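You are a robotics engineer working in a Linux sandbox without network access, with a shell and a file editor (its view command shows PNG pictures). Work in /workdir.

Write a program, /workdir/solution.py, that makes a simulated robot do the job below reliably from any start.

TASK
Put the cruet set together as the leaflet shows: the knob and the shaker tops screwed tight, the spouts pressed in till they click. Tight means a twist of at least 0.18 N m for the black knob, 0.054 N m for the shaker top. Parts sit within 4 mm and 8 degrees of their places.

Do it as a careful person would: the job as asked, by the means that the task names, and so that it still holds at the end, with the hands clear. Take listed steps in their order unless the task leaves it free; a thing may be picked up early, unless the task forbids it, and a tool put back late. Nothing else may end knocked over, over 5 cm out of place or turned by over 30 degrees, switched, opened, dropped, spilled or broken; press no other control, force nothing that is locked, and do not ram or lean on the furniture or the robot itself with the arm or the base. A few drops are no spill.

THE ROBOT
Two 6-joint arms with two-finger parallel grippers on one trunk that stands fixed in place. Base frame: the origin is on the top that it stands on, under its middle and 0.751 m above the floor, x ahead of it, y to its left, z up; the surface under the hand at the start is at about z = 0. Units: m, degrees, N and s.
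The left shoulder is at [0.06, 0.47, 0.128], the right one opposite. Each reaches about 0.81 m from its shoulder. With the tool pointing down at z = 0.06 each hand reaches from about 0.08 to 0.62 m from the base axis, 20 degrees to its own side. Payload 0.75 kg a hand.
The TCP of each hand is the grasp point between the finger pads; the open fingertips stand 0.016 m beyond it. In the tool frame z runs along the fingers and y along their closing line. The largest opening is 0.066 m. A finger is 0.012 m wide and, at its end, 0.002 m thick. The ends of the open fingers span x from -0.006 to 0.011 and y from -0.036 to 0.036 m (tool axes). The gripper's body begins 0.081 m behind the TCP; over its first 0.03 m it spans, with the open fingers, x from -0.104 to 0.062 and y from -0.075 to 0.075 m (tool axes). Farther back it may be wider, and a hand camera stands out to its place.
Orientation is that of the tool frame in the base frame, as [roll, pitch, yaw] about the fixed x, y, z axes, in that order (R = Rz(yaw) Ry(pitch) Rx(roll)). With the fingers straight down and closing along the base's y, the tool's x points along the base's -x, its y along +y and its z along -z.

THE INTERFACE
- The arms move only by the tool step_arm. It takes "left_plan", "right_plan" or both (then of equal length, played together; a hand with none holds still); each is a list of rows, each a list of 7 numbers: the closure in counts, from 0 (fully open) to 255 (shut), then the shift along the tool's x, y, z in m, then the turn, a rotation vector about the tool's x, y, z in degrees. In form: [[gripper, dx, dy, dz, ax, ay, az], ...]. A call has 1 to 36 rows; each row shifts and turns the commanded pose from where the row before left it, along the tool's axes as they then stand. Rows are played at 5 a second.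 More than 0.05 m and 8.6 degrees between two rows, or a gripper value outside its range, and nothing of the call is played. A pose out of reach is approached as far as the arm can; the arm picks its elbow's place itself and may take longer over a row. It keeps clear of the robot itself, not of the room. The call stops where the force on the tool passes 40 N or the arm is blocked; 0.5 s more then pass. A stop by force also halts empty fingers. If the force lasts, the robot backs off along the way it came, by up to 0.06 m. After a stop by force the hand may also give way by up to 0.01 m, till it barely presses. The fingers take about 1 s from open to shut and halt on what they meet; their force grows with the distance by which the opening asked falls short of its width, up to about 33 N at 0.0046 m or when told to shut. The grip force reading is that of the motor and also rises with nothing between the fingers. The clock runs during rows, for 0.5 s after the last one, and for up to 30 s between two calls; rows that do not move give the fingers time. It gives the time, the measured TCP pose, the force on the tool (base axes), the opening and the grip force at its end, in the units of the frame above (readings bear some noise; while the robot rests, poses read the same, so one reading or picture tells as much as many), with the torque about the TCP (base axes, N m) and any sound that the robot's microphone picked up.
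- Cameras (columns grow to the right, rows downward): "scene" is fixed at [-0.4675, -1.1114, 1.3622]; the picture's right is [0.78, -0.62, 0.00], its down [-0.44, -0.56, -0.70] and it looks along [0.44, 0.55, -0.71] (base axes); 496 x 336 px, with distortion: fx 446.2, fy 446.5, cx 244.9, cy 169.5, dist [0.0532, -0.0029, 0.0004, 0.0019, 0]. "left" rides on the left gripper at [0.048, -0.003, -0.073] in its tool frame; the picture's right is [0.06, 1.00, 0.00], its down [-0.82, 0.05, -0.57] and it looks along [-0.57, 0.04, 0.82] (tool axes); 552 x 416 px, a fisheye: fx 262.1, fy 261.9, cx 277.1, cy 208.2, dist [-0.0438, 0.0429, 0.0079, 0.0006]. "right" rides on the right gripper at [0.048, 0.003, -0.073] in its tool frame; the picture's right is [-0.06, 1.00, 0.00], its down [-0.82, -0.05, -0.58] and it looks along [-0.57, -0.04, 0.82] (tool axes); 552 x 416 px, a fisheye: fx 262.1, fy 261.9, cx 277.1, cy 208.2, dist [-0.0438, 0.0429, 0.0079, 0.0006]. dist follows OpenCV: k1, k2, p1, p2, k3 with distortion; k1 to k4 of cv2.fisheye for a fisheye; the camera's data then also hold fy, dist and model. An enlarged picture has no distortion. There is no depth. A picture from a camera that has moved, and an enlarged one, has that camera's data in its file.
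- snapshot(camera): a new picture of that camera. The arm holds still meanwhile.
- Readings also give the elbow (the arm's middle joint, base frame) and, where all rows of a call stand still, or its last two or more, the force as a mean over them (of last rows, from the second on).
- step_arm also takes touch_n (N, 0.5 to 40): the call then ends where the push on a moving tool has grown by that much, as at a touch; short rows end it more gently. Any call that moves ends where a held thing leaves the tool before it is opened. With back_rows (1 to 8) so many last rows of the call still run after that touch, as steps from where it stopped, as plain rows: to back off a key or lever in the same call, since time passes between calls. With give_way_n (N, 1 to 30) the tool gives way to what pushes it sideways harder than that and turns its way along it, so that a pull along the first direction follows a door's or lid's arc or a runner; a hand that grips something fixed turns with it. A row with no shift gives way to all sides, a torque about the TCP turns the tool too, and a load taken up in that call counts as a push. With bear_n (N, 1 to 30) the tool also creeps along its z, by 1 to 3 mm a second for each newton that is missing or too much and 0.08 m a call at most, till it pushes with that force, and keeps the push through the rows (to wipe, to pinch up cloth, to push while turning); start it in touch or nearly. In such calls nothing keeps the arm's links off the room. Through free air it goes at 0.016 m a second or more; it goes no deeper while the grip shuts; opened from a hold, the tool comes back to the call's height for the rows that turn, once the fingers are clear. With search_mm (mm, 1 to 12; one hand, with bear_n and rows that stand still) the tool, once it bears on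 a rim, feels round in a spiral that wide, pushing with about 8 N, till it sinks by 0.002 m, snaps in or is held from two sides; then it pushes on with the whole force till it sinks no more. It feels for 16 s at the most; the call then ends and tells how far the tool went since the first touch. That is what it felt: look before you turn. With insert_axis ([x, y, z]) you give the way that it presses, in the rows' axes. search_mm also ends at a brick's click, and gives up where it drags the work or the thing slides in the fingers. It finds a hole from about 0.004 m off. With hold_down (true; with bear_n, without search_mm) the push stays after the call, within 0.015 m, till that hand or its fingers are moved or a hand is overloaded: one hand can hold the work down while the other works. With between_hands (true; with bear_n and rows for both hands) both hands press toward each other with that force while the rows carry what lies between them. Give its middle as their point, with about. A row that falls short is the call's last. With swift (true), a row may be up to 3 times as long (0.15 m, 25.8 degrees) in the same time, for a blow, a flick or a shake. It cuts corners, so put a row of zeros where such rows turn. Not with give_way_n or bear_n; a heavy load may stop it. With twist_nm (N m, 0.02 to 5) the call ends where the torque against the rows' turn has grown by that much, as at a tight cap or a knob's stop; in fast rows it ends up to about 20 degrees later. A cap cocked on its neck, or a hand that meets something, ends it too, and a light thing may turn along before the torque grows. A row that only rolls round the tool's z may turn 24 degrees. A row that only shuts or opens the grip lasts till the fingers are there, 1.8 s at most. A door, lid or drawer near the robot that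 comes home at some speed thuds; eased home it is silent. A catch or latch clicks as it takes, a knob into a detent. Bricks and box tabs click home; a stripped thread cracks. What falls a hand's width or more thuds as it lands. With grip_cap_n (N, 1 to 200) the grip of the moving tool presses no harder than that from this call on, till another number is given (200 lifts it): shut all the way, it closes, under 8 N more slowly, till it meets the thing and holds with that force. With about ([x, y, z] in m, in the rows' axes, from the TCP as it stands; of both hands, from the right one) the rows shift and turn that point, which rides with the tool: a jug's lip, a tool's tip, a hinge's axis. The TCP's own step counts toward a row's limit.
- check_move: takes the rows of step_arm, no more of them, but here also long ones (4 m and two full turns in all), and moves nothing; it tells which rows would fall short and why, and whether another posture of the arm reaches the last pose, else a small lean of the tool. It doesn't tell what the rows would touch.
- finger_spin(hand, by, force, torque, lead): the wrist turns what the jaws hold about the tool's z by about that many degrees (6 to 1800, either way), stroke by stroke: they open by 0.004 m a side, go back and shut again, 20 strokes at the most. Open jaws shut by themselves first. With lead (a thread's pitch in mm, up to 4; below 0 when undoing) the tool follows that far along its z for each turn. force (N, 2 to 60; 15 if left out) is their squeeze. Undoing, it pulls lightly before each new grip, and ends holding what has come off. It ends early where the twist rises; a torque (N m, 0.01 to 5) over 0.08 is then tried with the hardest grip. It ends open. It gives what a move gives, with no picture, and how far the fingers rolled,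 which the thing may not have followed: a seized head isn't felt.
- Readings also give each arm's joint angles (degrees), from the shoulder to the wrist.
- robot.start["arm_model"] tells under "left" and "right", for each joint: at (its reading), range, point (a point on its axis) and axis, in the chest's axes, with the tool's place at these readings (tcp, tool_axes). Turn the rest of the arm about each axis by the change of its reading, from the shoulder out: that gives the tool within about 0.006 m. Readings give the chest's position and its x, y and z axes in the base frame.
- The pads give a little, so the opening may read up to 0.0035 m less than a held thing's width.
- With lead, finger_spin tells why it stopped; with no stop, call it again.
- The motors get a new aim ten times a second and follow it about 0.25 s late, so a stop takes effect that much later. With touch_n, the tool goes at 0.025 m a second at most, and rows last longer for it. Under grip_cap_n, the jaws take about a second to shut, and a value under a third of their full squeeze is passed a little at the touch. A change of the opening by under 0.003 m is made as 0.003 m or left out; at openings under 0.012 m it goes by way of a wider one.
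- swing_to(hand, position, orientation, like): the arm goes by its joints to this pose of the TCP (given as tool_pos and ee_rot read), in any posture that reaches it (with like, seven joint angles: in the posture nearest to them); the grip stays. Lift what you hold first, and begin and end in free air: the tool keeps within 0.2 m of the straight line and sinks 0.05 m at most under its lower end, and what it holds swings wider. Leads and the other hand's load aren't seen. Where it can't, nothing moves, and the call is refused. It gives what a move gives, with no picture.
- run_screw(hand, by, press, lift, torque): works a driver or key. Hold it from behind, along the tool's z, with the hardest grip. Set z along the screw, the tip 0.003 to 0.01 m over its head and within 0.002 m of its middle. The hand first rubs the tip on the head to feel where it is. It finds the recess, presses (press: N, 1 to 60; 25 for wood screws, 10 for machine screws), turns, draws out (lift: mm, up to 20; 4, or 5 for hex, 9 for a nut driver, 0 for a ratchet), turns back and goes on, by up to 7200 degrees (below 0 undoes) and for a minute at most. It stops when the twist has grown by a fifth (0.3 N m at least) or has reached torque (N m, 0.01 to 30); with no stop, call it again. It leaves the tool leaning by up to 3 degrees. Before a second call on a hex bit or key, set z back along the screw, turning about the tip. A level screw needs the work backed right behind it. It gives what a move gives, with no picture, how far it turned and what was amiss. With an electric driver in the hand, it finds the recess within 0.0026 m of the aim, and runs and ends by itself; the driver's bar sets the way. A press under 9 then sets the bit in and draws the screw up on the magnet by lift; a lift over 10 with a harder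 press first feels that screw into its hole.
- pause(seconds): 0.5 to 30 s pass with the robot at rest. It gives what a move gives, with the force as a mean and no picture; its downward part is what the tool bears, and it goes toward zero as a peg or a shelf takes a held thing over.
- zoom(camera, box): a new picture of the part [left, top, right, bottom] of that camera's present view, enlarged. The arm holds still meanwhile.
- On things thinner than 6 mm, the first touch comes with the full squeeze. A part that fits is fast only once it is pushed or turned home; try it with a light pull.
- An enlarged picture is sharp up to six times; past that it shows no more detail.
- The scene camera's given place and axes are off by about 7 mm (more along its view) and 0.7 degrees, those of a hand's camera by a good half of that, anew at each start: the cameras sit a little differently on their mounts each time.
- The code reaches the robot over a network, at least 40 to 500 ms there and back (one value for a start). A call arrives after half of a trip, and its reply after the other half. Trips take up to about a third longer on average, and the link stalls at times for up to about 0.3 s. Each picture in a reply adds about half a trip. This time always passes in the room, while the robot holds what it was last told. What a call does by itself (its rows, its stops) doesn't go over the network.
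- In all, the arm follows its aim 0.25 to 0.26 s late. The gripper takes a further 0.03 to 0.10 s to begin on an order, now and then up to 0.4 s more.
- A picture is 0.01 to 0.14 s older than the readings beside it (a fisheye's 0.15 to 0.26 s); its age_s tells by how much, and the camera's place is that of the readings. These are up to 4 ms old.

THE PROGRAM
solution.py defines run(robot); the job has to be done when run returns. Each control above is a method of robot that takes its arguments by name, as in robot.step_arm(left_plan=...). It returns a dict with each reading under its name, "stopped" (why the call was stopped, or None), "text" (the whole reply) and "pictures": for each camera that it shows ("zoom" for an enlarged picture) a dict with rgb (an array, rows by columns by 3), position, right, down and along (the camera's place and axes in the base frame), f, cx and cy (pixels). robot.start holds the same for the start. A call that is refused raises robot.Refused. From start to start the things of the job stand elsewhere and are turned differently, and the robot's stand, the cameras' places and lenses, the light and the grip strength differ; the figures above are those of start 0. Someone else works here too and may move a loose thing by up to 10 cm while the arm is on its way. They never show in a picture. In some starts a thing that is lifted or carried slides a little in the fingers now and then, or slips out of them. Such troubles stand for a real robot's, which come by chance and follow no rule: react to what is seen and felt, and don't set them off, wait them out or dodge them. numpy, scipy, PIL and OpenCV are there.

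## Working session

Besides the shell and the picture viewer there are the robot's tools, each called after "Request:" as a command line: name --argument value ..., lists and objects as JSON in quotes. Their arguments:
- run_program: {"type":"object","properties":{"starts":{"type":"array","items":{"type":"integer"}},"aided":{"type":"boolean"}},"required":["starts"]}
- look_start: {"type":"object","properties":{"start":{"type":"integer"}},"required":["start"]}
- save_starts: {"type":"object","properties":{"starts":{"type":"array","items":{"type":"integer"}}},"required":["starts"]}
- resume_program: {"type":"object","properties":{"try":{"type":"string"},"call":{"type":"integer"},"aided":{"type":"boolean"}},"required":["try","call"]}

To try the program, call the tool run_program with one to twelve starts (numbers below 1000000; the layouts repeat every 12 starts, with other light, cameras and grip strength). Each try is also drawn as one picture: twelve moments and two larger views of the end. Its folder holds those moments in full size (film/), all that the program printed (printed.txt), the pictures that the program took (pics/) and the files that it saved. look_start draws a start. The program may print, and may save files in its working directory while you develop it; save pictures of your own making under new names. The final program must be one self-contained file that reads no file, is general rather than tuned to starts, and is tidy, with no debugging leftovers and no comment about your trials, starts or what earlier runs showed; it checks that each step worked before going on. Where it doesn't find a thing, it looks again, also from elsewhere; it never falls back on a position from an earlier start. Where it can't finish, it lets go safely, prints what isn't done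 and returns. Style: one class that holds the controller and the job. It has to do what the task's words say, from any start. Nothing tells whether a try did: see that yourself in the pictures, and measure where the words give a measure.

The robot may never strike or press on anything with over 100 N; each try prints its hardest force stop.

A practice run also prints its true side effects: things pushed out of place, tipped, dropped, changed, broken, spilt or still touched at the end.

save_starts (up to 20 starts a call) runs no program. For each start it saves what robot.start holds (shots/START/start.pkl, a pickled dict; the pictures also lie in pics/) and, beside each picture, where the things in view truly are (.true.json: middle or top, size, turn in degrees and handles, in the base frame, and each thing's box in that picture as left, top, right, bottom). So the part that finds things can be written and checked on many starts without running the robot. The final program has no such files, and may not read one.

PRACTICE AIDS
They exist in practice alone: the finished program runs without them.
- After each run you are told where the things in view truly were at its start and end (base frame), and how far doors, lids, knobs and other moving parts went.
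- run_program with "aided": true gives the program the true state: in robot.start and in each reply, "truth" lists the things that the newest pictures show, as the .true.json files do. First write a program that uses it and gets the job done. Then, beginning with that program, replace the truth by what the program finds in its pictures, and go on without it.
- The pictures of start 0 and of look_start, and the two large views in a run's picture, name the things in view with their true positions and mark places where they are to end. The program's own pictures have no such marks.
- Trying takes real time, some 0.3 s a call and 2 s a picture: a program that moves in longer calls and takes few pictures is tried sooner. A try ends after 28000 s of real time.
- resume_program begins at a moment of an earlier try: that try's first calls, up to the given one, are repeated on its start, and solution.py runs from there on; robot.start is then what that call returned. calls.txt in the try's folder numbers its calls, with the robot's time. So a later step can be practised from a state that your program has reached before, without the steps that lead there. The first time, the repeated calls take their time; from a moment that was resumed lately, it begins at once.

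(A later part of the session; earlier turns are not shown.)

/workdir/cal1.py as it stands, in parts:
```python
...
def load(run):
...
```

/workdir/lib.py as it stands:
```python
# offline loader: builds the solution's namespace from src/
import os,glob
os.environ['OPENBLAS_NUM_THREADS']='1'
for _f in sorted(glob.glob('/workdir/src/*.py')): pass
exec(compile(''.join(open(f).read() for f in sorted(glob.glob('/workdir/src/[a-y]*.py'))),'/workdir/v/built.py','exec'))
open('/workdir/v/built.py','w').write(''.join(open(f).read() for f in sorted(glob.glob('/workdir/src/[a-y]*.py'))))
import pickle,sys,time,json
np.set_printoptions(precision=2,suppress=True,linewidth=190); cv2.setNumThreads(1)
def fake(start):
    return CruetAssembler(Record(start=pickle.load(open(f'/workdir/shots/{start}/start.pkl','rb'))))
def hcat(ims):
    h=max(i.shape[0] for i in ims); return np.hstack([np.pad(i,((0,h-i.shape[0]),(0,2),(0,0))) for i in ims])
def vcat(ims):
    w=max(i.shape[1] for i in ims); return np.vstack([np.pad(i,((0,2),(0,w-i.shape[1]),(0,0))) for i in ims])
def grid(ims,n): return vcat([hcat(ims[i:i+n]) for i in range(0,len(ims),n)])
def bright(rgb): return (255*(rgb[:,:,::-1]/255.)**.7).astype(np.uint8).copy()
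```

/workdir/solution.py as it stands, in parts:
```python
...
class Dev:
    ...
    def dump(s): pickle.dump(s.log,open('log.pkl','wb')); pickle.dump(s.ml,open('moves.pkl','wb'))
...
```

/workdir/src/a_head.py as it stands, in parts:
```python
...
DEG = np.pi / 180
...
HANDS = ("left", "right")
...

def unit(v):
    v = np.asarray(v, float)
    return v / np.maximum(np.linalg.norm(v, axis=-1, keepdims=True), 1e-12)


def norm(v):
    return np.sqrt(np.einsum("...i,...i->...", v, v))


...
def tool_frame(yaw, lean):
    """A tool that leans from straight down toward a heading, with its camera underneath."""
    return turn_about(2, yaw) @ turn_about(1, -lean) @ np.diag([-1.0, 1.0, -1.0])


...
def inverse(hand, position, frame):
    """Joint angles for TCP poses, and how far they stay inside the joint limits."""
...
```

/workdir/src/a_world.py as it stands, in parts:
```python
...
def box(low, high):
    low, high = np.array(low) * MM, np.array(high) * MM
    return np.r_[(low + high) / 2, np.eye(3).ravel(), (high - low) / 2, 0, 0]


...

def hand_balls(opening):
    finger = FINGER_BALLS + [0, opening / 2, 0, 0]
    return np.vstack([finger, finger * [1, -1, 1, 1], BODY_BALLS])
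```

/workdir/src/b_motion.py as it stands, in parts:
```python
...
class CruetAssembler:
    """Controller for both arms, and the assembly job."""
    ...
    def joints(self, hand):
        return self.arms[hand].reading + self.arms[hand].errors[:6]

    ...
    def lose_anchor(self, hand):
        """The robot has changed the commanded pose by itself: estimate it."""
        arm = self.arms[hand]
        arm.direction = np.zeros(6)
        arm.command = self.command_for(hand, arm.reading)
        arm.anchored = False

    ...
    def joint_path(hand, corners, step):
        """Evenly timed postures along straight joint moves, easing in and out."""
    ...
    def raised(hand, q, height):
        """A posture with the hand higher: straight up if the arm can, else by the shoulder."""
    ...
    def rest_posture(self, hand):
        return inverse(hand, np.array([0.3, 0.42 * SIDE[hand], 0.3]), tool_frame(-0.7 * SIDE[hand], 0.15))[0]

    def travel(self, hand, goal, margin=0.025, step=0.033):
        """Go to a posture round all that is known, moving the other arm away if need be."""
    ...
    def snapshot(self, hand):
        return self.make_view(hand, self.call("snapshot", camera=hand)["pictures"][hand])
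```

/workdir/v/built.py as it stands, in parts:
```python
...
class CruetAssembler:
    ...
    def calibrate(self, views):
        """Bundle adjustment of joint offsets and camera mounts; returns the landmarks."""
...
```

```bash
cd /workdir; cat >> src/a_head.py <<'E'
E
python3 - <<'E'
s=open('/workdir/src/a_head.py').read()
s=s.replace('''

def unit(v):''','''
# Survey poses: TCP x, y, z, then the tool's heading and lean in degrees.
SURVEY = {
    "left": [(0.21, 0.03, 0.26, 50, -20), (0.15, 0.16, 0.24, 70, -20), (0.40, 0.28, 0.20, 10, 25),
             (0.27, 0.42, 0.23, -30, -25), (0.44, 0.11, 0.21, -120, 40), (0.17, 0.15, 0.26, -140, -25),
             (0.33, 0.16, 0.22, -160, -20), (0.26, 0.36, 0.21, -120, -20), (0.28, 0.38, 0.20, -90, -5)],
    "right": [(0.17, -0.17, 0.26, 10, -25), (0.15, -0.28, 0.21, 10, 35), (0.39, -0.32, 0.21, -140, -15),
              (0.23, -0.43, 0.25, -20, -25), (0.20, -0.42, 0.27, 10, -10), (0.33, -0.20, 0.23, 70, 50),
              (0.37, -0.19, 0.18, -170, -25), (0.35, -0.09, 0.25, 130, -25), (0.35, -0.49, 0.24, 40, -25)],
}


def unit(v):''',1)
open('/workdir/src/a_head.py','w').write(s)
s=open('/workdir/src/a_world.py').read()
s=s.replace('''

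def hand_balls''','''# What the arms keep out of until the table has been looked at.
UNSEEN = np.array([box((60, -560, 0), (560, 560, 125)), box((170, -80, 0), (400, 80, 185)),
                   box((520, -300, 0), (800, 140, 130)), box((590, -300, 0), (800, 140, 275))])


def hand_balls''',1)
open('/workdir/src/a_world.py','w').write(s)
E
cat > src/d_survey.py <<'E'

    def survey(self):
        """Photograph the table from all round and calibrate both arms on the pictures."""
        self.fixtures = [UNSEEN]
        for hand in HANDS:
            self.follow(hand, self.joint_path(hand, [self.joints(hand), self.raised(hand, self.joints(hand), 0.06)], 0.03))
            self.lose_anchor(hand)
        self.travel("right", self.rest_posture("right"), 0.035)
        for hand in HANDS:
            for *position, yaw, lean in SURVEY[hand]:
                self.travel(hand, inverse(hand, np.array(position), tool_frame(yaw * DEG, lean * DEG))[0], 0.035)
                self.views.append(self.snapshot(hand))
            self.travel(hand, self.rest_posture(hand), 0.035)
        return self.calibrate(self.views)

E
cat > dev.py <<'E'


# ---- development harness (not part of the final program)
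import os, pickle, json, time, traceback, copy
np.set_printoptions(precision=2, suppress=True, linewidth=190)
cv2.setNumThreads(1)
class Dev(CruetAssembler):
    def __init__(self, robot):
        self.ncall = 0; self.servo = []; self.truth = {}; self.out = open('out.txt', 'w')
        self.note_truth(robot.start)
        if os.path.exists('/workdir/resume.txt'):
            state = pickle.load(open(open('/workdir/resume.txt').read().strip(), 'rb'))
            self.__dict__.update(state); self.robot = robot; self.resumed = True
            self.rebind()
        else:
            self.resumed = False
            super().__init__(robot)
    def rebind(self):
        for t in self.things.values(): t.shape = SHAPES[t.shape.name]
    def note_truth(self, reply):
        for t in reply.get('truth') or []:
            L = self.truth.setdefault(t['name'], [])
            L[:] = [u for u in L if t['name'] in ('shaker top', 'pouring spout') and norm(np.array(u['centre']) - t['centre']) > .015] + [t]
    def say(self, *a):
        print('[%d %.0fs cpu%.0f]' % (self.ncall, self.reply['time_s'], time.process_time()), *a, file=self.out, flush=True)
    def call(self, name, **k):
        self.ncall += 1
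        r = super().call(name, **k); self.note_truth(r)
        return r
    def follow(self, hand, path, free=True):
        arm = self.arms[hand]; q0 = self.joints(hand); anchored = arm.anchored
        super().follow(hand, path, free)
        self.servo.append((hand, q0, path[-1], self.joints(hand), arm.reading.copy(), arm.command.copy(), arm.direction.copy(), anchored and free, arm.held.thing.name if arm.held else None))
    def checkpoint(self, tag):
        state = {k: v for k, v in self.__dict__.items() if k not in ('robot', 'out', 'resumed')}
        pickle.dump(state, open('ck_%04d_%s.pkl' % (self.ncall, tag), 'wb'))
E
cat > x1.py <<'E'
def run(robot):
    d = Dev(robot)
    d.marks = d.survey()
    d.say({h:(np.degrees(a.errors[:6]),a.errors[6:9]*1e3) for h,a in d.arms.items()})
    d.checkpoint('survey')
E
cat > mk.sh <<'E'
#!/bin/bash
# mk.sh [experiment.py] [checkpoint]
cd /workdir; cat src/[a-y]*.py dev.py $1 > solution.py
if [ -n "$2" ]; then realpath $2 > resume.txt; else rm -f resume.txt; fi
python3 -m py_compile solution.py
E
cat > t_dry.py <<'E'
from lib import *
for s in range(12):
    j=fake(s); j.fixtures=[UNSEEN]; t=time.time(); n=0
    def follow(h,path,free=True):
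        global n
        n+=len(path); j.arms[h].reading=path[-1]
    j.follow=follow; j.anchor=lambda h:None; j.snapshot=lambda h:None; j.calibrate=lambda v:None
    j.survey(); print(s,n,round(time.time()-t,1))
E
./mk.sh x1.py; timeout 200 python3 t_dry.py
```

```text
0 269 0.0
1 269 0.0
2 269 0.0
3 267 0.0
4 269 0.0
5 269 0.0
6 268 0.0
7 268 0.0
8 269 0.0
9 270 0.0
10 270 0.0
11 269 0.0
```

Request:
run_program --starts '[0,1,2,3,4,5,6,7,8,9,10,11]' --aided true

```text
start 0: the program ran to its end; ended at 78 s after 43 calls; force stops 0; side effects: none; picture: runs/013_start0/film.png
truly, at the start (base frame, m): cruet stand middle [0.282, 0.007, 0.091], turned -92.0 degrees; holed rack middle [0.376, 0.29, 0.036], turned -90.0 degrees; wooden stem middle [0.274, 0.39, 0.058], turned -90.0 degrees; white collar middle [0.269, 0.325, 0.015], turned -90.0 degrees; oil bottle middle [0.419, -0.165, 0.064], turned 56.0 degrees; vinegar bottle middle [0.437, -0.453, 0.022], turned -177.0 degrees; salt caster middle [0.339, -0.18, 0.044], turned -75.0 degrees; pepper caster middle [0.324, -0.256, 0.044], turned 153.0 degrees; sugar caster middle [0.12, -0.344, 0.018], turned -87.0 degrees; mustard pot middle [0.49, -0.246, 0.018], turned -88.0 degrees; blue liner middle [0.257, 0.211, 0.037], turned 113.0 degrees; mustard lid middle [0.205, 0.168, 0.018], turned -93.0 degrees; mustard dipper middle [0.219, -0.34, 0.05], turned -90.0 degrees; black knob middle [0.269, 0.26, 0.027], turned -90.0 degrees; pouring spout middle [0.285, -0.339, 0.022], turned -114.0 degrees; pouring spout middle [0.251, -0.241, 0.022], turned 102.0 degrees
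truly, at the end (base frame, m): cruet stand middle [0.282, 0.007, 0.091], turned -92.0 degrees; holed rack middle [0.376, 0.29, 0.036], turned -90.0 degrees; wooden stem middle [0.274, 0.39, 0.058], turned -90.0 degrees; white collar middle [0.269, 0.325, 0.015], turned -90.0 degrees; oil bottle middle [0.419, -0.165, 0.064], turned 56.0 degrees; vinegar bottle middle [0.437, -0.453, 0.022], turned -177.0 degrees; salt caster middle [0.339, -0.18, 0.044], turned -75.0 degrees; pepper caster middle [0.324, -0.256, 0.044], turned 153.0 degrees; sugar caster middle [0.12, -0.344, 0.018], turned -87.0 degrees; mustard pot middle [0.49, -0.246, 0.018], turned -88.0 degrees; blue liner middle [0.257, 0.211, 0.037], turned 113.0 degrees; mustard lid middle [0.205, 0.168, 0.018], turned -93.0 degrees; mustard dipper middle [0.219, -0.34, 0.05], turned -90.0 degrees; black knob middle [0.269, 0.26, 0.027], turned -90.0 degrees; pouring spout middle [0.285, -0.339, 0.022], turned -114.0 degrees; pouring spout middle [0.251, -0.241, 0.022], turned 102.0 degrees

start 1: the program ran to its end; ended at 95 s after 43 calls; force stops 0; side effects: none; picture: runs/013_start1/film.png
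truly, at the start (base frame, m): cruet stand middle [0.335, -0.004, 0.091], turned -163.0 degrees; holed rack middle [0.376, 0.29, 0.036], turned -90.0 degrees; wooden stem middle [0.274, 0.39, 0.058], turned -90.0 degrees; white collar middle [0.269, 0.325, 0.015], turned -90.0 degrees; oil bottle middle [0.353, -0.172, 0.064], turned -134.0 degrees; vinegar bottle middle [0.418, -0.348, 0.064], turned 60.0 degrees; salt caster middle [0.271, -0.201, 0.044], turned 145.0 degrees; pepper caster middle [0.309, -0.27, 0.044], turned -90.0 degrees; sugar caster middle [0.299, -0.336, 0.044], turned -114.0 degrees; mustard pot middle [0.365, -0.278, 0.033], turned -49.0 degrees; blue liner middle [0.256, 0.185, 0.037], turned -23.0 degrees; mustard lid middle [0.171, 0.198, 0.013], turned -78.0 degrees; mustard dipper middle [0.219, -0.34, 0.05], turned -90.0 degrees; black knob middle [0.269, 0.26, 0.027], turned -90.0 degrees; pouring spout middle [0.177, -0.253, 0.022], turned -141.0 degrees; pouring spout middle [0.132, -0.282, 0.012], turned 179.0 degrees
truly, at the end (base frame, m): cruet stand middle [0.335, -0.004, 0.091], turned -163.0 degrees; holed rack middle [0.376, 0.29, 0.036], turned -90.0 degrees; wooden stem middle [0.274, 0.39, 0.058], turned -90.0 degrees; white collar middle [0.269, 0.325, 0.015], turned -90.0 degrees; oil bottle middle [0.353, -0.172, 0.064], turned -134.0 degrees; vinegar bottle middle [0.418, -0.348, 0.064], turned 60.0 degrees; salt caster middle [0.271, -0.201, 0.044], turned 145.0 degrees; pepper caster middle [0.309, -0.27, 0.044], turned -90.0 degrees; sugar caster middle [0.299, -0.336, 0.044], turned -114.0 degrees; mustard pot middle [0.365, -0.278, 0.033], turned -49.0 degrees; blue liner middle [0.256, 0.185, 0.037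], turned -23.0 degrees; mustard lid middle [0.171, 0.198, 0.013], turned -78.0 degrees; mustard dipper middle [0.219, -0.34, 0.05], turned -90.0 degrees; black knob middle [0.269, 0.26, 0.027], turned -90.0 degrees; pouring spout middle [0.177, -0.253, 0.022], turned -141.0 degrees; pouring spout middle [0.132, -0.282, 0.012], turned 179.0 degrees

start 2: the program ran to its end; ended at 74 s after 43 calls; force stops 0; side effects: none; picture: runs/013_start2/film.png
truly, at the start (base frame, m): cruet stand middle [0.31, -0.005, 0.091], turned -91.0 degrees; holed rack middle [0.376, 0.29, 0.036], turned -90.0 degrees; wooden stem middle [0.274, 0.39, 0.058], turned -90.0 degrees; white collar middle [0.269, 0.325, 0.015], turned -90.0 degrees; oil bottle middle [0.429, -0.174, 0.064], turned -40.0 degrees; vinegar bottle middle [0.374, -0.46, 0.022], turned 4.0 degrees; salt caster middle [0.442, -0.348, 0.044], turned 52.0 degrees; pepper caster middle [0.309, -0.27, 0.044], turned -90.0 degrees; sugar caster middle [0.309, -0.345, 0.044], turned -90.0 degrees; mustard pot middle [0.343, -0.174, 0.033], turned 115.0 degrees; blue liner middle [0.245, 0.178, 0.037], turned 74.0 degrees; mustard lid middle [0.169, 0.148, 0.009], turned 55.0 degrees; mustard dipper middle [0.219, -0.34, 0.05], turned -90.0 degrees; black knob middle [0.269, 0.26, 0.027], turned -90.0 degrees; pouring spout middle [0.257, -0.276, 0.022], turned 69.0 degrees; pouring spout middle [0.146, -0.35, 0.012], turned 167.0 degrees
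truly, at the end (base frame, m): cruet stand middle [0.31, -0.005, 0.091], turned -91.0 degrees; holed rack middle [0.376, 0.29, 0.036], turned -90.0 degrees; wooden stem middle [0.274, 0.39, 0.058], turned -90.0 degrees; white collar middle [0.269, 0.325, 0.015], turned -90.0 degrees; oil bottle middle [0.429, -0.174, 0.064], turned -40.0 degrees; vinegar bottle middle [0.374, -0.46, 0.022], turned 4.0 degrees; salt caster middle [0.442, -0.348, 0.044], turned 52.0 degrees; pepper caster middle [0.309, -0.27, 0.044], turned -90.0 degrees; sugar caster middle [0.309, -0.345, 0.044], turned -90.0 degrees; mustard pot middle [0.343, -0.174, 0.033], turned 115.0 degrees; blue liner middle [0.245, 0.178, 0.037], turned 74.0 degrees; mustard lid middle [0.169, 0.148, 0.009], turned 55.0 degrees; mustard dipper middle [0.219, -0.34, 0.05], turned -90.0 degrees; black knob middle [0.269, 0.26, 0.027], turned -90.0 degrees; pouring spout middle [0.257, -0.276, 0.022], turned 69.0 degrees; pouring spout middle [0.146, -0.35, 0.012], turned 167.0 degrees

start 3: the program ran to its end; ended at 75 s after 43 calls; force stops 0; side effects: none; picture: runs/013_start3/film.png
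truly, at the start (base frame, m): cruet stand middle [0.277, -0.002, 0.091], turned -177.0 degrees; holed rack middle [0.376, 0.29, 0.036], turned -90.0 degrees; wooden stem middle [0.274, 0.39, 0.058], turned -90.0 degrees; white collar middle [0.261, 0.338, 0.015], turned 42.0 degrees; oil bottle middle [0.344, -0.281, 0.064], turned -106.0 degrees; vinegar bottle middle [0.399, -0.345, 0.064], turned -90.0 degrees; salt caster middle [0.33, -0.18, 0.044], turned -137.0 degrees; pepper caster middle [0.432, -0.258, 0.044], turned 62.0 degrees; sugar caster middle [0.131, -0.326, 0.018], turned -92.0 degrees; mustard pot middle [0.337, -0.36, 0.033], turned -9.0 degrees; blue liner middle [0.272, 0.204, 0.037], turned -39.0 degrees; mustard lid middle [0.21, 0.163, 0.018], turned 120.0 degrees; mustard dipper middle [0.219, -0.34, 0.05], turned -90.0 degrees; black knob middle [0.269, 0.26, 0.027], turned -90.0 degrees; pouring spout middle [0.169, -0.245, 0.013], turned -130.0 degrees; pouring spout middle [0.252, -0.21, 0.022], turned 87.0 degrees
truly, at the end (base frame, m): cruet stand middle [0.277, -0.002, 0.091], turned -177.0 degrees; holed rack middle [0.376, 0.29, 0.036], turned -90.0 degrees; wooden stem middle [0.274, 0.39, 0.058], turned -90.0 degrees; white collar middle [0.261, 0.338, 0.015], turned 42.0 degrees; oil bottle middle [0.344, -0.281, 0.064], turned -106.0 degrees; vinegar bottle middle [0.399, -0.345, 0.064], turned -90.0 degrees; salt caster middle [0.33, -0.18, 0.044], turned -137.0 degrees; pepper caster middle [0.432, -0.258, 0.044], turned 62.0 degrees; sugar caster middle [0.131, -0.326, 0.018], turned -92.0 degrees; mustard pot middle [0.337, -0.36, 0.033], turned -9.0 degrees; blue liner middle [0.272, 0.204, 0.037], turned -39.0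 degrees; mustard lid middle [0.21, 0.163, 0.018], turned 120.0 degrees; mustard dipper middle [0.219, -0.34, 0.05], turned -90.0 degrees; black knob middle [0.269, 0.26, 0.027], turned -90.0 degrees; pouring spout middle [0.169, -0.245, 0.013], turned -130.0 degrees; pouring spout middle [0.252, -0.21, 0.022], turned 87.0 degrees

start 4: the program ran to its end; ended at 84 s after 43 calls; force stops 0; side effects: none; picture: runs/013_start4/film.png
truly, at the start (base frame, m): cruet stand middle [0.286, 0.013, 0.091], turned 90.0 degrees; holed rack middle [0.376, 0.29, 0.036], turned -90.0 degrees; wooden stem middle [0.274, 0.39, 0.058], turned -90.0 degrees; white collar middle [0.269, 0.325, 0.015], turned -90.0 degrees; oil bottle middle [0.416, -0.091, 0.022], turned -179.0 degrees; vinegar bottle middle [0.39, -0.459, 0.022], turned -2.0 degrees; salt caster middle [0.315, -0.171, 0.044], turned -46.0 degrees; pepper caster middle [0.309, -0.27, 0.044], turned -90.0 degrees; sugar caster middle [0.278, -0.352, 0.044], turned 51.0 degrees; mustard pot middle [0.337, -0.325, 0.033], turned -178.0 degrees; blue liner middle [0.25, 0.207, 0.037], turned 77.0 degrees; mustard lid middle [0.171, 0.145, 0.009], turned 139.0 degrees; mustard dipper middle [0.219, -0.34, 0.05], turned -90.0 degrees; black knob middle [0.269, 0.26, 0.027], turned -90.0 degrees; pouring spout middle [0.181, -0.246, 0.022], turned 82.0 degrees; pouring spout middle [0.117, -0.288, 0.012], turned -179.0 degrees
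truly, at the end (base frame, m): cruet stand middle [0.286, 0.013, 0.091], turned 90.0 degrees; holed rack middle [0.376, 0.29, 0.036], turned -90.0 degrees; wooden stem middle [0.274, 0.39, 0.058], turned -90.0 degrees; white collar middle [0.269, 0.325, 0.015], turned -90.0 degrees; oil bottle middle [0.416, -0.091, 0.022], turned -179.0 degrees; vinegar bottle middle [0.39, -0.459, 0.022], turned -2.0 degrees; salt caster middle [0.315, -0.171, 0.044], turned -46.0 degrees; pepper caster middle [0.309, -0.27, 0.044], turned -90.0 degrees; sugar caster middle [0.278, -0.352, 0.044], turned 51.0 degrees; mustard pot middle [0.337, -0.325, 0.033], turned -178.0 degrees; blue liner middle [0.25, 0.207, 0.037], turned 77.0 degrees; mustard lid middle [0.171, 0.145, 0.009], turned 139.0 degrees; mustard dipper middle [0.219, -0.34, 0.05], turned -90.0 degrees; black knob middle [0.269, 0.26, 0.027], turned -90.0 degrees; pouring spout middle [0.181, -0.246, 0.022], turned 82.0 degrees; pouring spout middle [0.117, -0.288, 0.012], turned -179.0 degrees

start 5: the program ran to its end; ended at 80 s after 43 calls; force stops 0; side effects: none; picture: runs/013_start5/film.png
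truly, at the start (base frame, m): cruet stand middle [0.227, -0.022, 0.091], turned -169.0 degrees; holed rack middle [0.376, 0.29, 0.036], turned -90.0 degrees; wooden stem middle [0.274, 0.39, 0.058], turned -90.0 degrees; white collar middle [0.237, 0.431, 0.012], turned 90.0 degrees; oil bottle middle [0.445, -0.17, 0.064], turned 165.0 degrees; vinegar bottle middle [0.533, -0.403, 0.022], turned -117.0 degrees; salt caster middle [0.292, -0.195, 0.044], turned -110.0 degrees; pepper caster middle [0.309, -0.27, 0.044], turned -90.0 degrees; sugar caster middle [0.141, -0.275, 0.034], turned -10.0 degrees; mustard pot middle [0.369, -0.335, 0.033], turned -15.0 degrees; blue liner middle [0.211, 0.112, 0.014], turned 0.0 degrees; mustard lid middle [0.192, 0.199, 0.018], turned 73.0 degrees; mustard dipper middle [0.219, -0.34, 0.05], turned -90.0 degrees; black knob middle [0.269, 0.26, 0.027], turned -90.0 degrees; pouring spout middle [0.264, -0.359, 0.022], turned -16.0 degrees; pouring spout middle [0.16, -0.345, 0.011], turned 147.0 degrees
truly, at the end (base frame, m): cruet stand middle [0.227, -0.022, 0.091], turned -169.0 degrees; holed rack middle [0.376, 0.29, 0.036], turned -90.0 degrees; wooden stem middle [0.274, 0.39, 0.058], turned -90.0 degrees; white collar middle [0.237, 0.431, 0.012], turned 90.0 degrees; oil bottle middle [0.445, -0.17, 0.064], turned 165.0 degrees; vinegar bottle middle [0.533, -0.403, 0.022], turned -117.0 degrees; salt caster middle [0.292, -0.195, 0.044], turned -110.0 degrees; pepper caster middle [0.309, -0.27, 0.044], turned -90.0 degrees; sugar caster middle [0.141, -0.275, 0.034], turned -10.0 degrees; mustard pot middle [0.369, -0.335, 0.033], turned -15.0 degrees; blue liner middle [0.211, 0.112, 0.014], turned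 0.0 degrees; mustard lid middle [0.192, 0.199, 0.018], turned 73.0 degrees; mustard dipper middle [0.219, -0.34, 0.05], turned -90.0 degrees; black knob middle [0.269, 0.26, 0.027], turned -90.0 degrees; pouring spout middle [0.264, -0.359, 0.022], turned -16.0 degrees; pouring spout middle [0.16, -0.345, 0.011], turned 147.0 degrees

start 6: the program ran to its end; ended at 84 s after 43 calls; force stops 0; side effects: none; picture: runs/013_start6/film.png
truly, at the start (base frame, m): cruet stand middle [0.309, 0.0, 0.091], turned -90.0 degrees; holed rack middle [0.376, 0.29, 0.036], turned -90.0 degrees; wooden stem middle [0.274, 0.39, 0.058], turned -90.0 degrees; white collar middle [0.258, 0.282, 0.015], turned -91.0 degrees; oil bottle middle [0.434, -0.208, 0.064], turned 3.0 degrees; vinegar bottle middle [0.437, -0.372, 0.064], turned -140.0 degrees; salt caster middle [0.287, -0.2, 0.044], turned -105.0 degrees; pepper caster middle [0.345, -0.254, 0.044], turned 169.0 degrees; sugar caster middle [0.303, -0.339, 0.044], turned -94.0 degrees; mustard pot middle [0.399, -0.271, 0.033], turned -94.0 degrees; blue liner middle [0.274, 0.19, 0.037], turned -90.0 degrees; mustard lid middle [0.185, 0.204, 0.018], turned -39.0 degrees; mustard dipper middle [0.214, -0.327, 0.05], turned -94.0 degrees; black knob middle [0.173, 0.121, 0.017], turned -8.0 degrees; pouring spout middle [0.136, -0.262, 0.012], turned 11.0 degrees; pouring spout middle [0.249, -0.324, 0.022], turned 76.0 degrees
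truly, at the end (base frame, m): cruet stand middle [0.309, 0.0, 0.091], turned -90.0 degrees; holed rack middle [0.376, 0.29, 0.036], turned -90.0 degrees; wooden stem middle [0.274, 0.39, 0.058], turned -90.0 degrees; white collar middle [0.258, 0.282, 0.015], turned -91.0 degrees; oil bottle middle [0.434, -0.208, 0.064], turned 3.0 degrees; vinegar bottle middle [0.437, -0.372, 0.064], turned -140.0 degrees; salt caster middle [0.287, -0.2, 0.044], turned -105.0 degrees; pepper caster middle [0.345, -0.254, 0.044], turned 169.0 degrees; sugar caster middle [0.303, -0.339, 0.044], turned -94.0 degrees; mustard pot middle [0.399, -0.271, 0.033], turned -94.0 degrees; blue liner middle [0.274, 0.19, 0.037], turned -90.0 degrees; mustard lid middle [0.185, 0.204, 0.018], turned -39.0 degrees; mustard dipper middle [0.214, -0.327, 0.05], turned -94.0 degrees; black knob middle [0.173, 0.121, 0.017], turned -8.0 degrees; pouring spout middle [0.136, -0.262, 0.012], turned 11.0 degrees; pouring spout middle [0.249, -0.324, 0.022], turned 76.0 degrees

start 7: the program ran to its end; ended at 76 s after 43 calls; force stops 0; side effects: none; picture: runs/013_start7/film.png
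truly, at the start (base frame, m): cruet stand middle [0.352, -0.019, 0.091], turned -177.0 degrees; holed rack middle [0.376, 0.29, 0.036], turned -90.0 degrees; wooden stem middle [0.274, 0.39, 0.058], turned -90.0 degrees; white collar middle [0.28, 0.316, 0.015], turned -1.0 degrees; oil bottle middle [0.43, -0.182, 0.064], turned -113.0 degrees; vinegar bottle middle [0.343, -0.459, 0.022], turned -4.0 degrees; salt caster middle [0.422, -0.32, 0.044], turned 110.0 degrees; pepper caster middle [0.303, -0.258, 0.044], turned -88.0 degrees; sugar caster middle [0.271, -0.325, 0.044], turned -63.0 degrees; mustard pot middle [0.425, -0.256, 0.033], turned -171.0 degrees; blue liner middle [0.274, 0.19, 0.037], turned -90.0 degrees; mustard lid middle [0.18, 0.187, 0.018], turned -71.0 degrees; mustard dipper middle [0.219, -0.34, 0.05], turned -90.0 degrees; black knob middle [0.269, 0.26, 0.027], turned -90.0 degrees; pouring spout middle [0.219, -0.2, 0.038], turned -90.0 degrees; pouring spout middle [0.161, -0.247, 0.016], turned -90.0 degrees
truly, at the end (base frame, m): cruet stand middle [0.352, -0.019, 0.091], turned -177.0 degrees; holed rack middle [0.376, 0.29, 0.036], turned -90.0 degrees; wooden stem middle [0.274, 0.39, 0.058], turned -90.0 degrees; white collar middle [0.28, 0.316, 0.015], turned -1.0 degrees; oil bottle middle [0.43, -0.182, 0.064], turned -113.0 degrees; vinegar bottle middle [0.343, -0.459, 0.022], turned -4.0 degrees; salt caster middle [0.422, -0.32, 0.044], turned 110.0 degrees; pepper caster middle [0.303, -0.258, 0.044], turned -88.0 degrees; sugar caster middle [0.271, -0.325, 0.044], turned -63.0 degrees; mustard pot middle [0.425, -0.256, 0.033], turned -171.0 degrees; blue liner middle [0.274, 0.19, 0.037], turned -90.0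 degrees; mustard lid middle [0.18, 0.187, 0.018], turned -71.0 degrees; mustard dipper middle [0.219, -0.34, 0.05], turned -90.0 degrees; black knob middle [0.269, 0.26, 0.027], turned -90.0 degrees; pouring spout middle [0.219, -0.2, 0.038], turned -90.0 degrees; pouring spout middle [0.161, -0.247, 0.016], turned -90.0 degrees

start 8: the program ran to its end; ended at 76 s after 43 calls; force stops 0; side effects: none; picture: runs/013_start8/film.png
truly, at the start (base frame, m): cruet stand middle [0.325, -0.028, 0.091], turned 3.0 degrees; holed rack middle [0.376, 0.29, 0.036], turned -90.0 degrees; wooden stem middle [0.274, 0.39, 0.058], turned -90.0 degrees; white collar middle [0.269, 0.325, 0.015], turned -90.0 degrees; oil bottle middle [0.437, -0.18, 0.064], turned -179.0 degrees; vinegar bottle middle [0.427, -0.347, 0.064], turned 121.0 degrees; salt caster middle [0.336, -0.126, 0.03], turned 169.0 degrees; pepper caster middle [0.323, -0.259, 0.044], turned -37.0 degrees; sugar caster middle [0.315, -0.316, 0.044], turned -92.0 degrees; mustard pot middle [0.399, -0.27, 0.033], turned -90.0 degrees; blue liner middle [0.234, 0.169, 0.037], turned 18.0 degrees; mustard lid middle [0.187, 0.157, 0.018], turned 178.0 degrees; mustard dipper middle [0.219, -0.34, 0.05], turned -90.0 degrees; black knob middle [0.269, 0.26, 0.027], turned -90.0 degrees; pouring spout middle [0.257, -0.267, 0.022], turned 108.0 degrees; pouring spout middle [0.182, -0.286, 0.022], turned -110.0 degrees
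truly, at the end (base frame, m): cruet stand middle [0.325, -0.028, 0.091], turned 3.0 degrees; holed rack middle [0.376, 0.29, 0.036], turned -90.0 degrees; wooden stem middle [0.274, 0.39, 0.058], turned -90.0 degrees; white collar middle [0.269, 0.325, 0.015], turned -90.0 degrees; oil bottle middle [0.437, -0.18, 0.064], turned -179.0 degrees; vinegar bottle middle [0.427, -0.347, 0.064], turned 121.0 degrees; salt caster middle [0.336, -0.126, 0.03], turned 169.0 degrees; pepper caster middle [0.323, -0.259, 0.044], turned -37.0 degrees; sugar caster middle [0.315, -0.316, 0.044], turned -92.0 degrees; mustard pot middle [0.399, -0.27, 0.033], turned -90.0 degrees; blue liner middle [0.234, 0.169, 0.037], turned 18.0 degrees; mustard lid middle [0.187, 0.157, 0.018], turned 178.0 degrees; mustard dipper middle [0.219, -0.34, 0.05], turned -90.0 degrees; black knob middle [0.269, 0.26, 0.027], turned -90.0 degrees; pouring spout middle [0.257, -0.267, 0.022], turned 108.0 degrees; pouring spout middle [0.182, -0.286, 0.022], turned -110.0 degrees

start 9: the program ran to its end; ended at 77 s after 43 calls; force stops 0; side effects: none; picture: runs/013_start9/film.png
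truly, at the start (base frame, m): cruet stand middle [0.335, 0.006, 0.091], turned 167.0 degrees; holed rack middle [0.376, 0.29, 0.036], turned -90.0 degrees; wooden stem middle [0.274, 0.39, 0.058], turned -90.0 degrees; white collar middle [0.269, 0.325, 0.015], turned -90.0 degrees; oil bottle middle [0.396, -0.234, 0.064], turned -36.0 degrees; vinegar bottle middle [0.425, -0.309, 0.064], turned 22.0 degrees; salt caster middle [0.298, -0.438, 0.018], turned -1.0 degrees; pepper caster middle [0.399, -0.384, 0.044], turned 30.0 degrees; sugar caster middle [0.304, -0.303, 0.044], turned 95.0 degrees; mustard pot middle [0.464, -0.143, 0.027], turned 25.0 degrees; blue liner middle [0.233, 0.183, 0.037], turned 18.0 degrees; mustard lid middle [0.17, 0.205, 0.013], turned 52.0 degrees; mustard dipper middle [0.219, -0.34, 0.05], turned -90.0 degrees; black knob middle [0.269, 0.26, 0.027], turned -90.0 degrees; pouring spout middle [0.265, -0.212, 0.022], turned 29.0 degrees; pouring spout middle [0.171, -0.339, 0.013], turned -139.0 degrees
truly, at the end (base frame, m): cruet stand middle [0.335, 0.006, 0.091], turned 167.0 degrees; holed rack middle [0.376, 0.29, 0.036], turned -90.0 degrees; wooden stem middle [0.274, 0.39, 0.058], turned -90.0 degrees; white collar middle [0.269, 0.325, 0.015], turned -90.0 degrees; oil bottle middle [0.396, -0.234, 0.064], turned -36.0 degrees; vinegar bottle middle [0.425, -0.309, 0.064], turned 22.0 degrees; salt caster middle [0.298, -0.438, 0.018], turned -1.0 degrees; pepper caster middle [0.399, -0.384, 0.044], turned 30.0 degrees; sugar caster middle [0.304, -0.303, 0.044], turned 95.0 degrees; mustard pot middle [0.464, -0.143, 0.027], turned 25.0 degrees; blue liner middle [0.233, 0.183, 0.037], turned 18.0 degrees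; mustard lid middle [0.17, 0.205, 0.013], turned 52.0 degrees; mustard dipper middle [0.219, -0.34, 0.05], turned -90.0 degrees; black knob middle [0.269, 0.26, 0.027], turned -90.0 degrees; pouring spout middle [0.265, -0.212, 0.022], turned 29.0 degrees; pouring spout middle [0.171, -0.339, 0.013], turned -139.0 degrees

start 10: the program ran to its end; ended at 76 s after 43 calls; force stops 0; side effects: none; picture: runs/013_start10/film.png
truly, at the start (base frame, m): cruet stand middle [0.253, -0.004, 0.091], turned 155.0 degrees; holed rack middle [0.376, 0.29, 0.036], turned -90.0 degrees; wooden stem middle [0.274, 0.39, 0.058], turned -90.0 degrees; white collar middle [0.269, 0.325, 0.015], turned -90.0 degrees; oil bottle middle [0.38, -0.264, 0.064], turned 164.0 degrees; vinegar bottle middle [0.354, -0.171, 0.064], turned 94.0 degrees; salt caster middle [0.499, -0.172, 0.018], turned -92.0 degrees; pepper caster middle [0.321, -0.283, 0.044], turned -175.0 degrees; sugar caster middle [0.309, -0.345, 0.044], turned -90.0 degrees; mustard pot middle [0.495, -0.289, 0.018], turned 84.0 degrees; blue liner middle [0.274, 0.19, 0.037], turned -90.0 degrees; mustard lid middle [0.209, 0.19, 0.018], turned -90.0 degrees; mustard dipper middle [0.219, -0.34, 0.05], turned -90.0 degrees; black knob middle [0.269, 0.26, 0.027], turned -90.0 degrees; pouring spout middle [0.261, -0.289, 0.022], turned 164.0 degrees; pouring spout middle [0.122, -0.289, 0.012], turned -54.0 degrees
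truly, at the end (base frame, m): cruet stand middle [0.253, -0.004, 0.091], turned 155.0 degrees; holed rack middle [0.376, 0.29, 0.036], turned -90.0 degrees; wooden stem middle [0.274, 0.39, 0.058], turned -90.0 degrees; white collar middle [0.269, 0.325, 0.015], turned -90.0 degrees; oil bottle middle [0.38, -0.264, 0.064], turned 164.0 degrees; vinegar bottle middle [0.354, -0.171, 0.064], turned 94.0 degrees; salt caster middle [0.499, -0.172, 0.018], turned -92.0 degrees; pepper caster middle [0.321, -0.283, 0.044], turned -175.0 degrees; sugar caster middle [0.309, -0.345, 0.044], turned -90.0 degrees; mustard pot middle [0.495, -0.289, 0.018], turned 84.0 degrees; blue liner middle [0.274, 0.19, 0.037], turned -90.0 degrees; mustard lid middle [0.209, 0.19, 0.018], turned -90.0 degrees; mustard dipper middle [0.219, -0.34, 0.05], turned -90.0 degrees; black knob middle [0.269, 0.26, 0.027], turned -90.0 degrees; pouring spout middle [0.261, -0.289, 0.022], turned 164.0 degrees; pouring spout middle [0.122, -0.289, 0.012], turned -54.0 degrees

start 11: the program ran to its end; ended at 78 s after 43 calls; force stops 0; side effects: none; picture: runs/013_start11/film.png
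truly, at the start (base frame, m): cruet stand middle [0.225, 0.011, 0.091], turned 20.0 degrees; holed rack middle [0.376, 0.29, 0.036], turned -90.0 degrees; wooden stem middle [0.274, 0.39, 0.058], turned -90.0 degrees; white collar middle [0.269, 0.325, 0.015], turned -90.0 degrees; oil bottle middle [0.399, -0.195, 0.064], turned -90.0 degrees; vinegar bottle middle [0.38, -0.363, 0.064], turned 177.0 degrees; salt caster middle [0.316, -0.159, 0.044], turned -160.0 degrees; pepper caster middle [0.335, -0.227, 0.044], turned -75.0 degrees; sugar caster middle [0.283, -0.326, 0.044], turned -7.0 degrees; mustard pot middle [0.398, -0.248, 0.033], turned 90.0 degrees; blue liner middle [0.413, 0.107, 0.014], turned 179.0 degrees; mustard lid middle [0.169, 0.165, 0.012], turned 59.0 degrees; mustard dipper middle [0.219, -0.34, 0.05], turned -90.0 degrees; black knob middle [0.258, 0.235, 0.027], turned 74.0 degrees; pouring spout middle [0.148, -0.219, 0.012], turned 122.0 degrees; pouring spout middle [0.157, -0.323, 0.012], turned -147.0 degrees
truly, at the end (base frame, m): cruet stand middle [0.225, 0.011, 0.091], turned 20.0 degrees; holed rack middle [0.376, 0.29, 0.036], turned -90.0 degrees; wooden stem middle [0.274, 0.39, 0.058], turned -90.0 degrees; white collar middle [0.269, 0.325, 0.015], turned -90.0 degrees; oil bottle middle [0.399, -0.195, 0.064], turned -90.0 degrees; vinegar bottle middle [0.38, -0.363, 0.064], turned 177.0 degrees; salt caster middle [0.316, -0.159, 0.044], turned -160.0 degrees; pepper caster middle [0.335, -0.227, 0.044], turned -75.0 degrees; sugar caster middle [0.283, -0.326, 0.044], turned -7.0 degrees; mustard pot middle [0.398, -0.248, 0.033], turned 90.0 degrees; blue liner middle [0.413, 0.107, 0.014], turned 179.0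 degrees; mustard lid middle [0.169, 0.165, 0.012], turned 59.0 degrees; mustard dipper middle [0.219, -0.34, 0.05], turned -90.0 degrees; black knob middle [0.258, 0.235, 0.027], turned 74.0 degrees; pouring spout middle [0.148, -0.219, 0.012], turned 122.0 degrees; pouring spout middle [0.157, -0.323, 0.012], turned -147.0 degrees
```

```bash
cd /workdir; cat >> lib.py <<'E'
def ck(path):
    j=CruetAssembler.__new__(CruetAssembler); j.__dict__.update(pickle.load(open(path,'rb')))
    for t in j.things.values(): t.shape=SHAPES[t.shape.name]
    return j
def survey_ck(s): return ck(glob.glob(f'/workdir/runs/013_start{s}/ck_*survey.pkl')[0])
E
python3 - <<'E'
from lib import *
E=[]
for s in range(12):
    j=survey_ck(s); print(s,len(j.marks),'sd mount',np.sqrt(np.diag(j.uncertainty))[[6,7,8,18,19,20]]*1e3,'max dq %.1f'%max(abs(a.errors[:6]).max()/DEG for a in j.arms.values()),'band',np.r_[j.arms['left'].drift[:,1],j.arms['right'].drift[:,1]])
    print('   ',[([round(c*1000) for c in t['centre']],t['tilt'],t['size']) for t in j.truth.get('shaker top',[])])
    E+=[(r[3]-r[2])/DEG for r in j.servo if r[7]]
E=np.array(E); print(E.mean(0),E.std(0)); print({k:v[0]['size'] for k,v in j.truth.items()})
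E
head -20 runs/013_start0/calls.txt | cut -c1-150
```

```text
0 264 sd mount [0.19 0.29 0.32 0.27 0.38 0.35] max dq 2.1 band [-0.14  0.05 -0.29 -0.22 -0.01  0.06 -0.09  0.05 -0.14 -0.16  0.01 -0.18]
    []
1 222 sd mount [0.22 0.36 0.33 0.26 0.33 0.37] max dq 2.5 band [-0.18  0.2  -0.32 -0.07 -0.1  -0.11 -0.11  0.12 -0.13 -0.44 -0.26 -0.08]
    []
2 225 sd mount [0.22 0.34 0.34 0.27 0.41 0.36] max dq 4.3 band [-0.    0.13 -0.2  -0.24 -0.23  0.19  0.01  0.09 -0.16 -0.27 -0.24 -0.03]
    []
3 293 sd mount [0.19 0.34 0.3  0.24 0.35 0.31] max dq 4.7 band [-0.07  0.13 -0.31 -0.25  0.05 -0.21 -0.2   0.27 -0.1  -0.47 -0.21 -0.11]
    []
4 280 sd mount [0.19 0.32 0.3  0.25 0.34 0.31] max dq 2.1 band [-0.12  0.15 -0.24 -0.32  0.07 -0.12 -0.3  -0.03 -0.51 -0.58 -0.3  -0.13]
    []
5 196 sd mount [0.24 0.34 0.37 0.27 0.37 0.35] max dq 4.4 band [-0.05 -0.02 -0.35 -0.32  0.14 -0.12 -0.18 -0.01  0.   -0.42  0.14 -0.13]
    []
6 315 sd mount [0.2  0.35 0.31 0.23 0.38 0.31] max dq 4.1 band [-0.11  0.16 -0.16 -0.14 -0.21 -0.08 -0.27  0.25  0.1  -0.19  0.08  0.13]
    []
7 258 sd mount [0.22 0.34 0.33 0.26 0.39 0.33] max dq 5.0 band [-0.11  0.16 -0.4  -0.2  -0.11  0.18 -0.08  0.09 -0.23 -0.25  0.02  0.1 ]
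    []
8 294 sd mount [0.18 0.3  0.3  0.27 0.4  0.32] max dq 2.6 band [-0.1  -0.06 -0.41 -0.24 -0.34  0.1  -0.09  0.3   0.31 -0.32  0.15 -0.13]
    []
9 372 sd mount [0.19 0.33 0.3  0.22 0.35 0.27] max dq 5.8 band [-0.23  0.14  0.02 -0.17 -0.04 -0.04 -0.06  0.01 -0.26 -0.19 -0.15 -0.12]
    []
10 233 sd mount [0.25 0.35 0.34 0.24 0.36 0.28] max dq 3.1 band [-0.12  0.18 -0.08 -0.12 -0.16 -0.02 -0.24  0.14 -0.19 -0.34  0.09  0.24]
    []
11 314 sd mount [0.22 0.38 0.32 0.23 0.31 0.29] max dq 3.4 band [-0.17  0.17 -0.03 -0.06 -0.01 -0.28 -0.37  0.2   0.07 -0.45  0.34 -0.05]
    []
[ 0.    0.01 -0.02 -0.    0.   -0.  ] [0.21 0.25 0.32 0.21 0.23 0.26]
{'cruet stand': [0.24, 0.15, 0.182], 'holed rack': [0.224, 0.134, 0.052], 'wooden stem': [0.022, 0.021, 0.095], 'white collar': [0.032, 0.03, 0.01], 'oil bottle': [0.044, 0.044, 0.108], 'vinegar bottle': [0.044, 0.044, 0.108], 'salt caster': [0.036, 0.036, 0.067], 'pepper caster': [0.036, 0.036, 0.067], 'sugar caster': [0.036, 0.036, 0.067], 'mustard pot': [0.036, 0.036, 0.046], 'blue liner': [0.028, 0.028, 0.054], 'mustard lid': [0.032, 0.03, 0.016], 'mustard dipper': [0.015, 0.015, 0.044], 'black knob': [0.034, 0.034, 0.034], 'pouring spout': [0.025, 0.025, 0.048]}
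1 1.8 s step_arm
2 3.6 s step_arm
3 4.7 s swing_to
4 7.5 s step_arm
5 8.4 s swing_to
6 11.2 s step_arm
7 11.3 s snapshot
8 13.6 s step_arm
9 13.7 s snapshot
10 17.2 s step_arm
11 17.4 s snapshot
12 20.4 s step_arm
13 20.6 s snapshot
14 24.9 s step_arm
15 25.0 s snapshot
16 28.7 s step_arm
17 28.8 s snapshot
18 31.3 s step_arm
19 31.4 s snapshot
20 34.1 s step_arm
```

```bash
cd /workdir; python3 - <<'E'
from lib import *
X=np.array([a.errors for s in range(12) for a in survey_ck(s).arms.values()]); print(np.sqrt((X[:,:6]**2).mean(0))/DEG,np.sqrt((X[:,6:9]**2).mean(0))*1e3,np.sqrt((X[:,9:]**2).mean(0))/DEG)
j=survey_ck(6)
cv2.imwrite('v/m.png',grid([bright(v.rgb)[:300][::-1,::-1] for v in j.views],3))
E
```

```text
[0.82 0.29 0.3  2.25 1.56 2.33] [4.78 2.04 4.94] [0.22 0.21 0.19]
```

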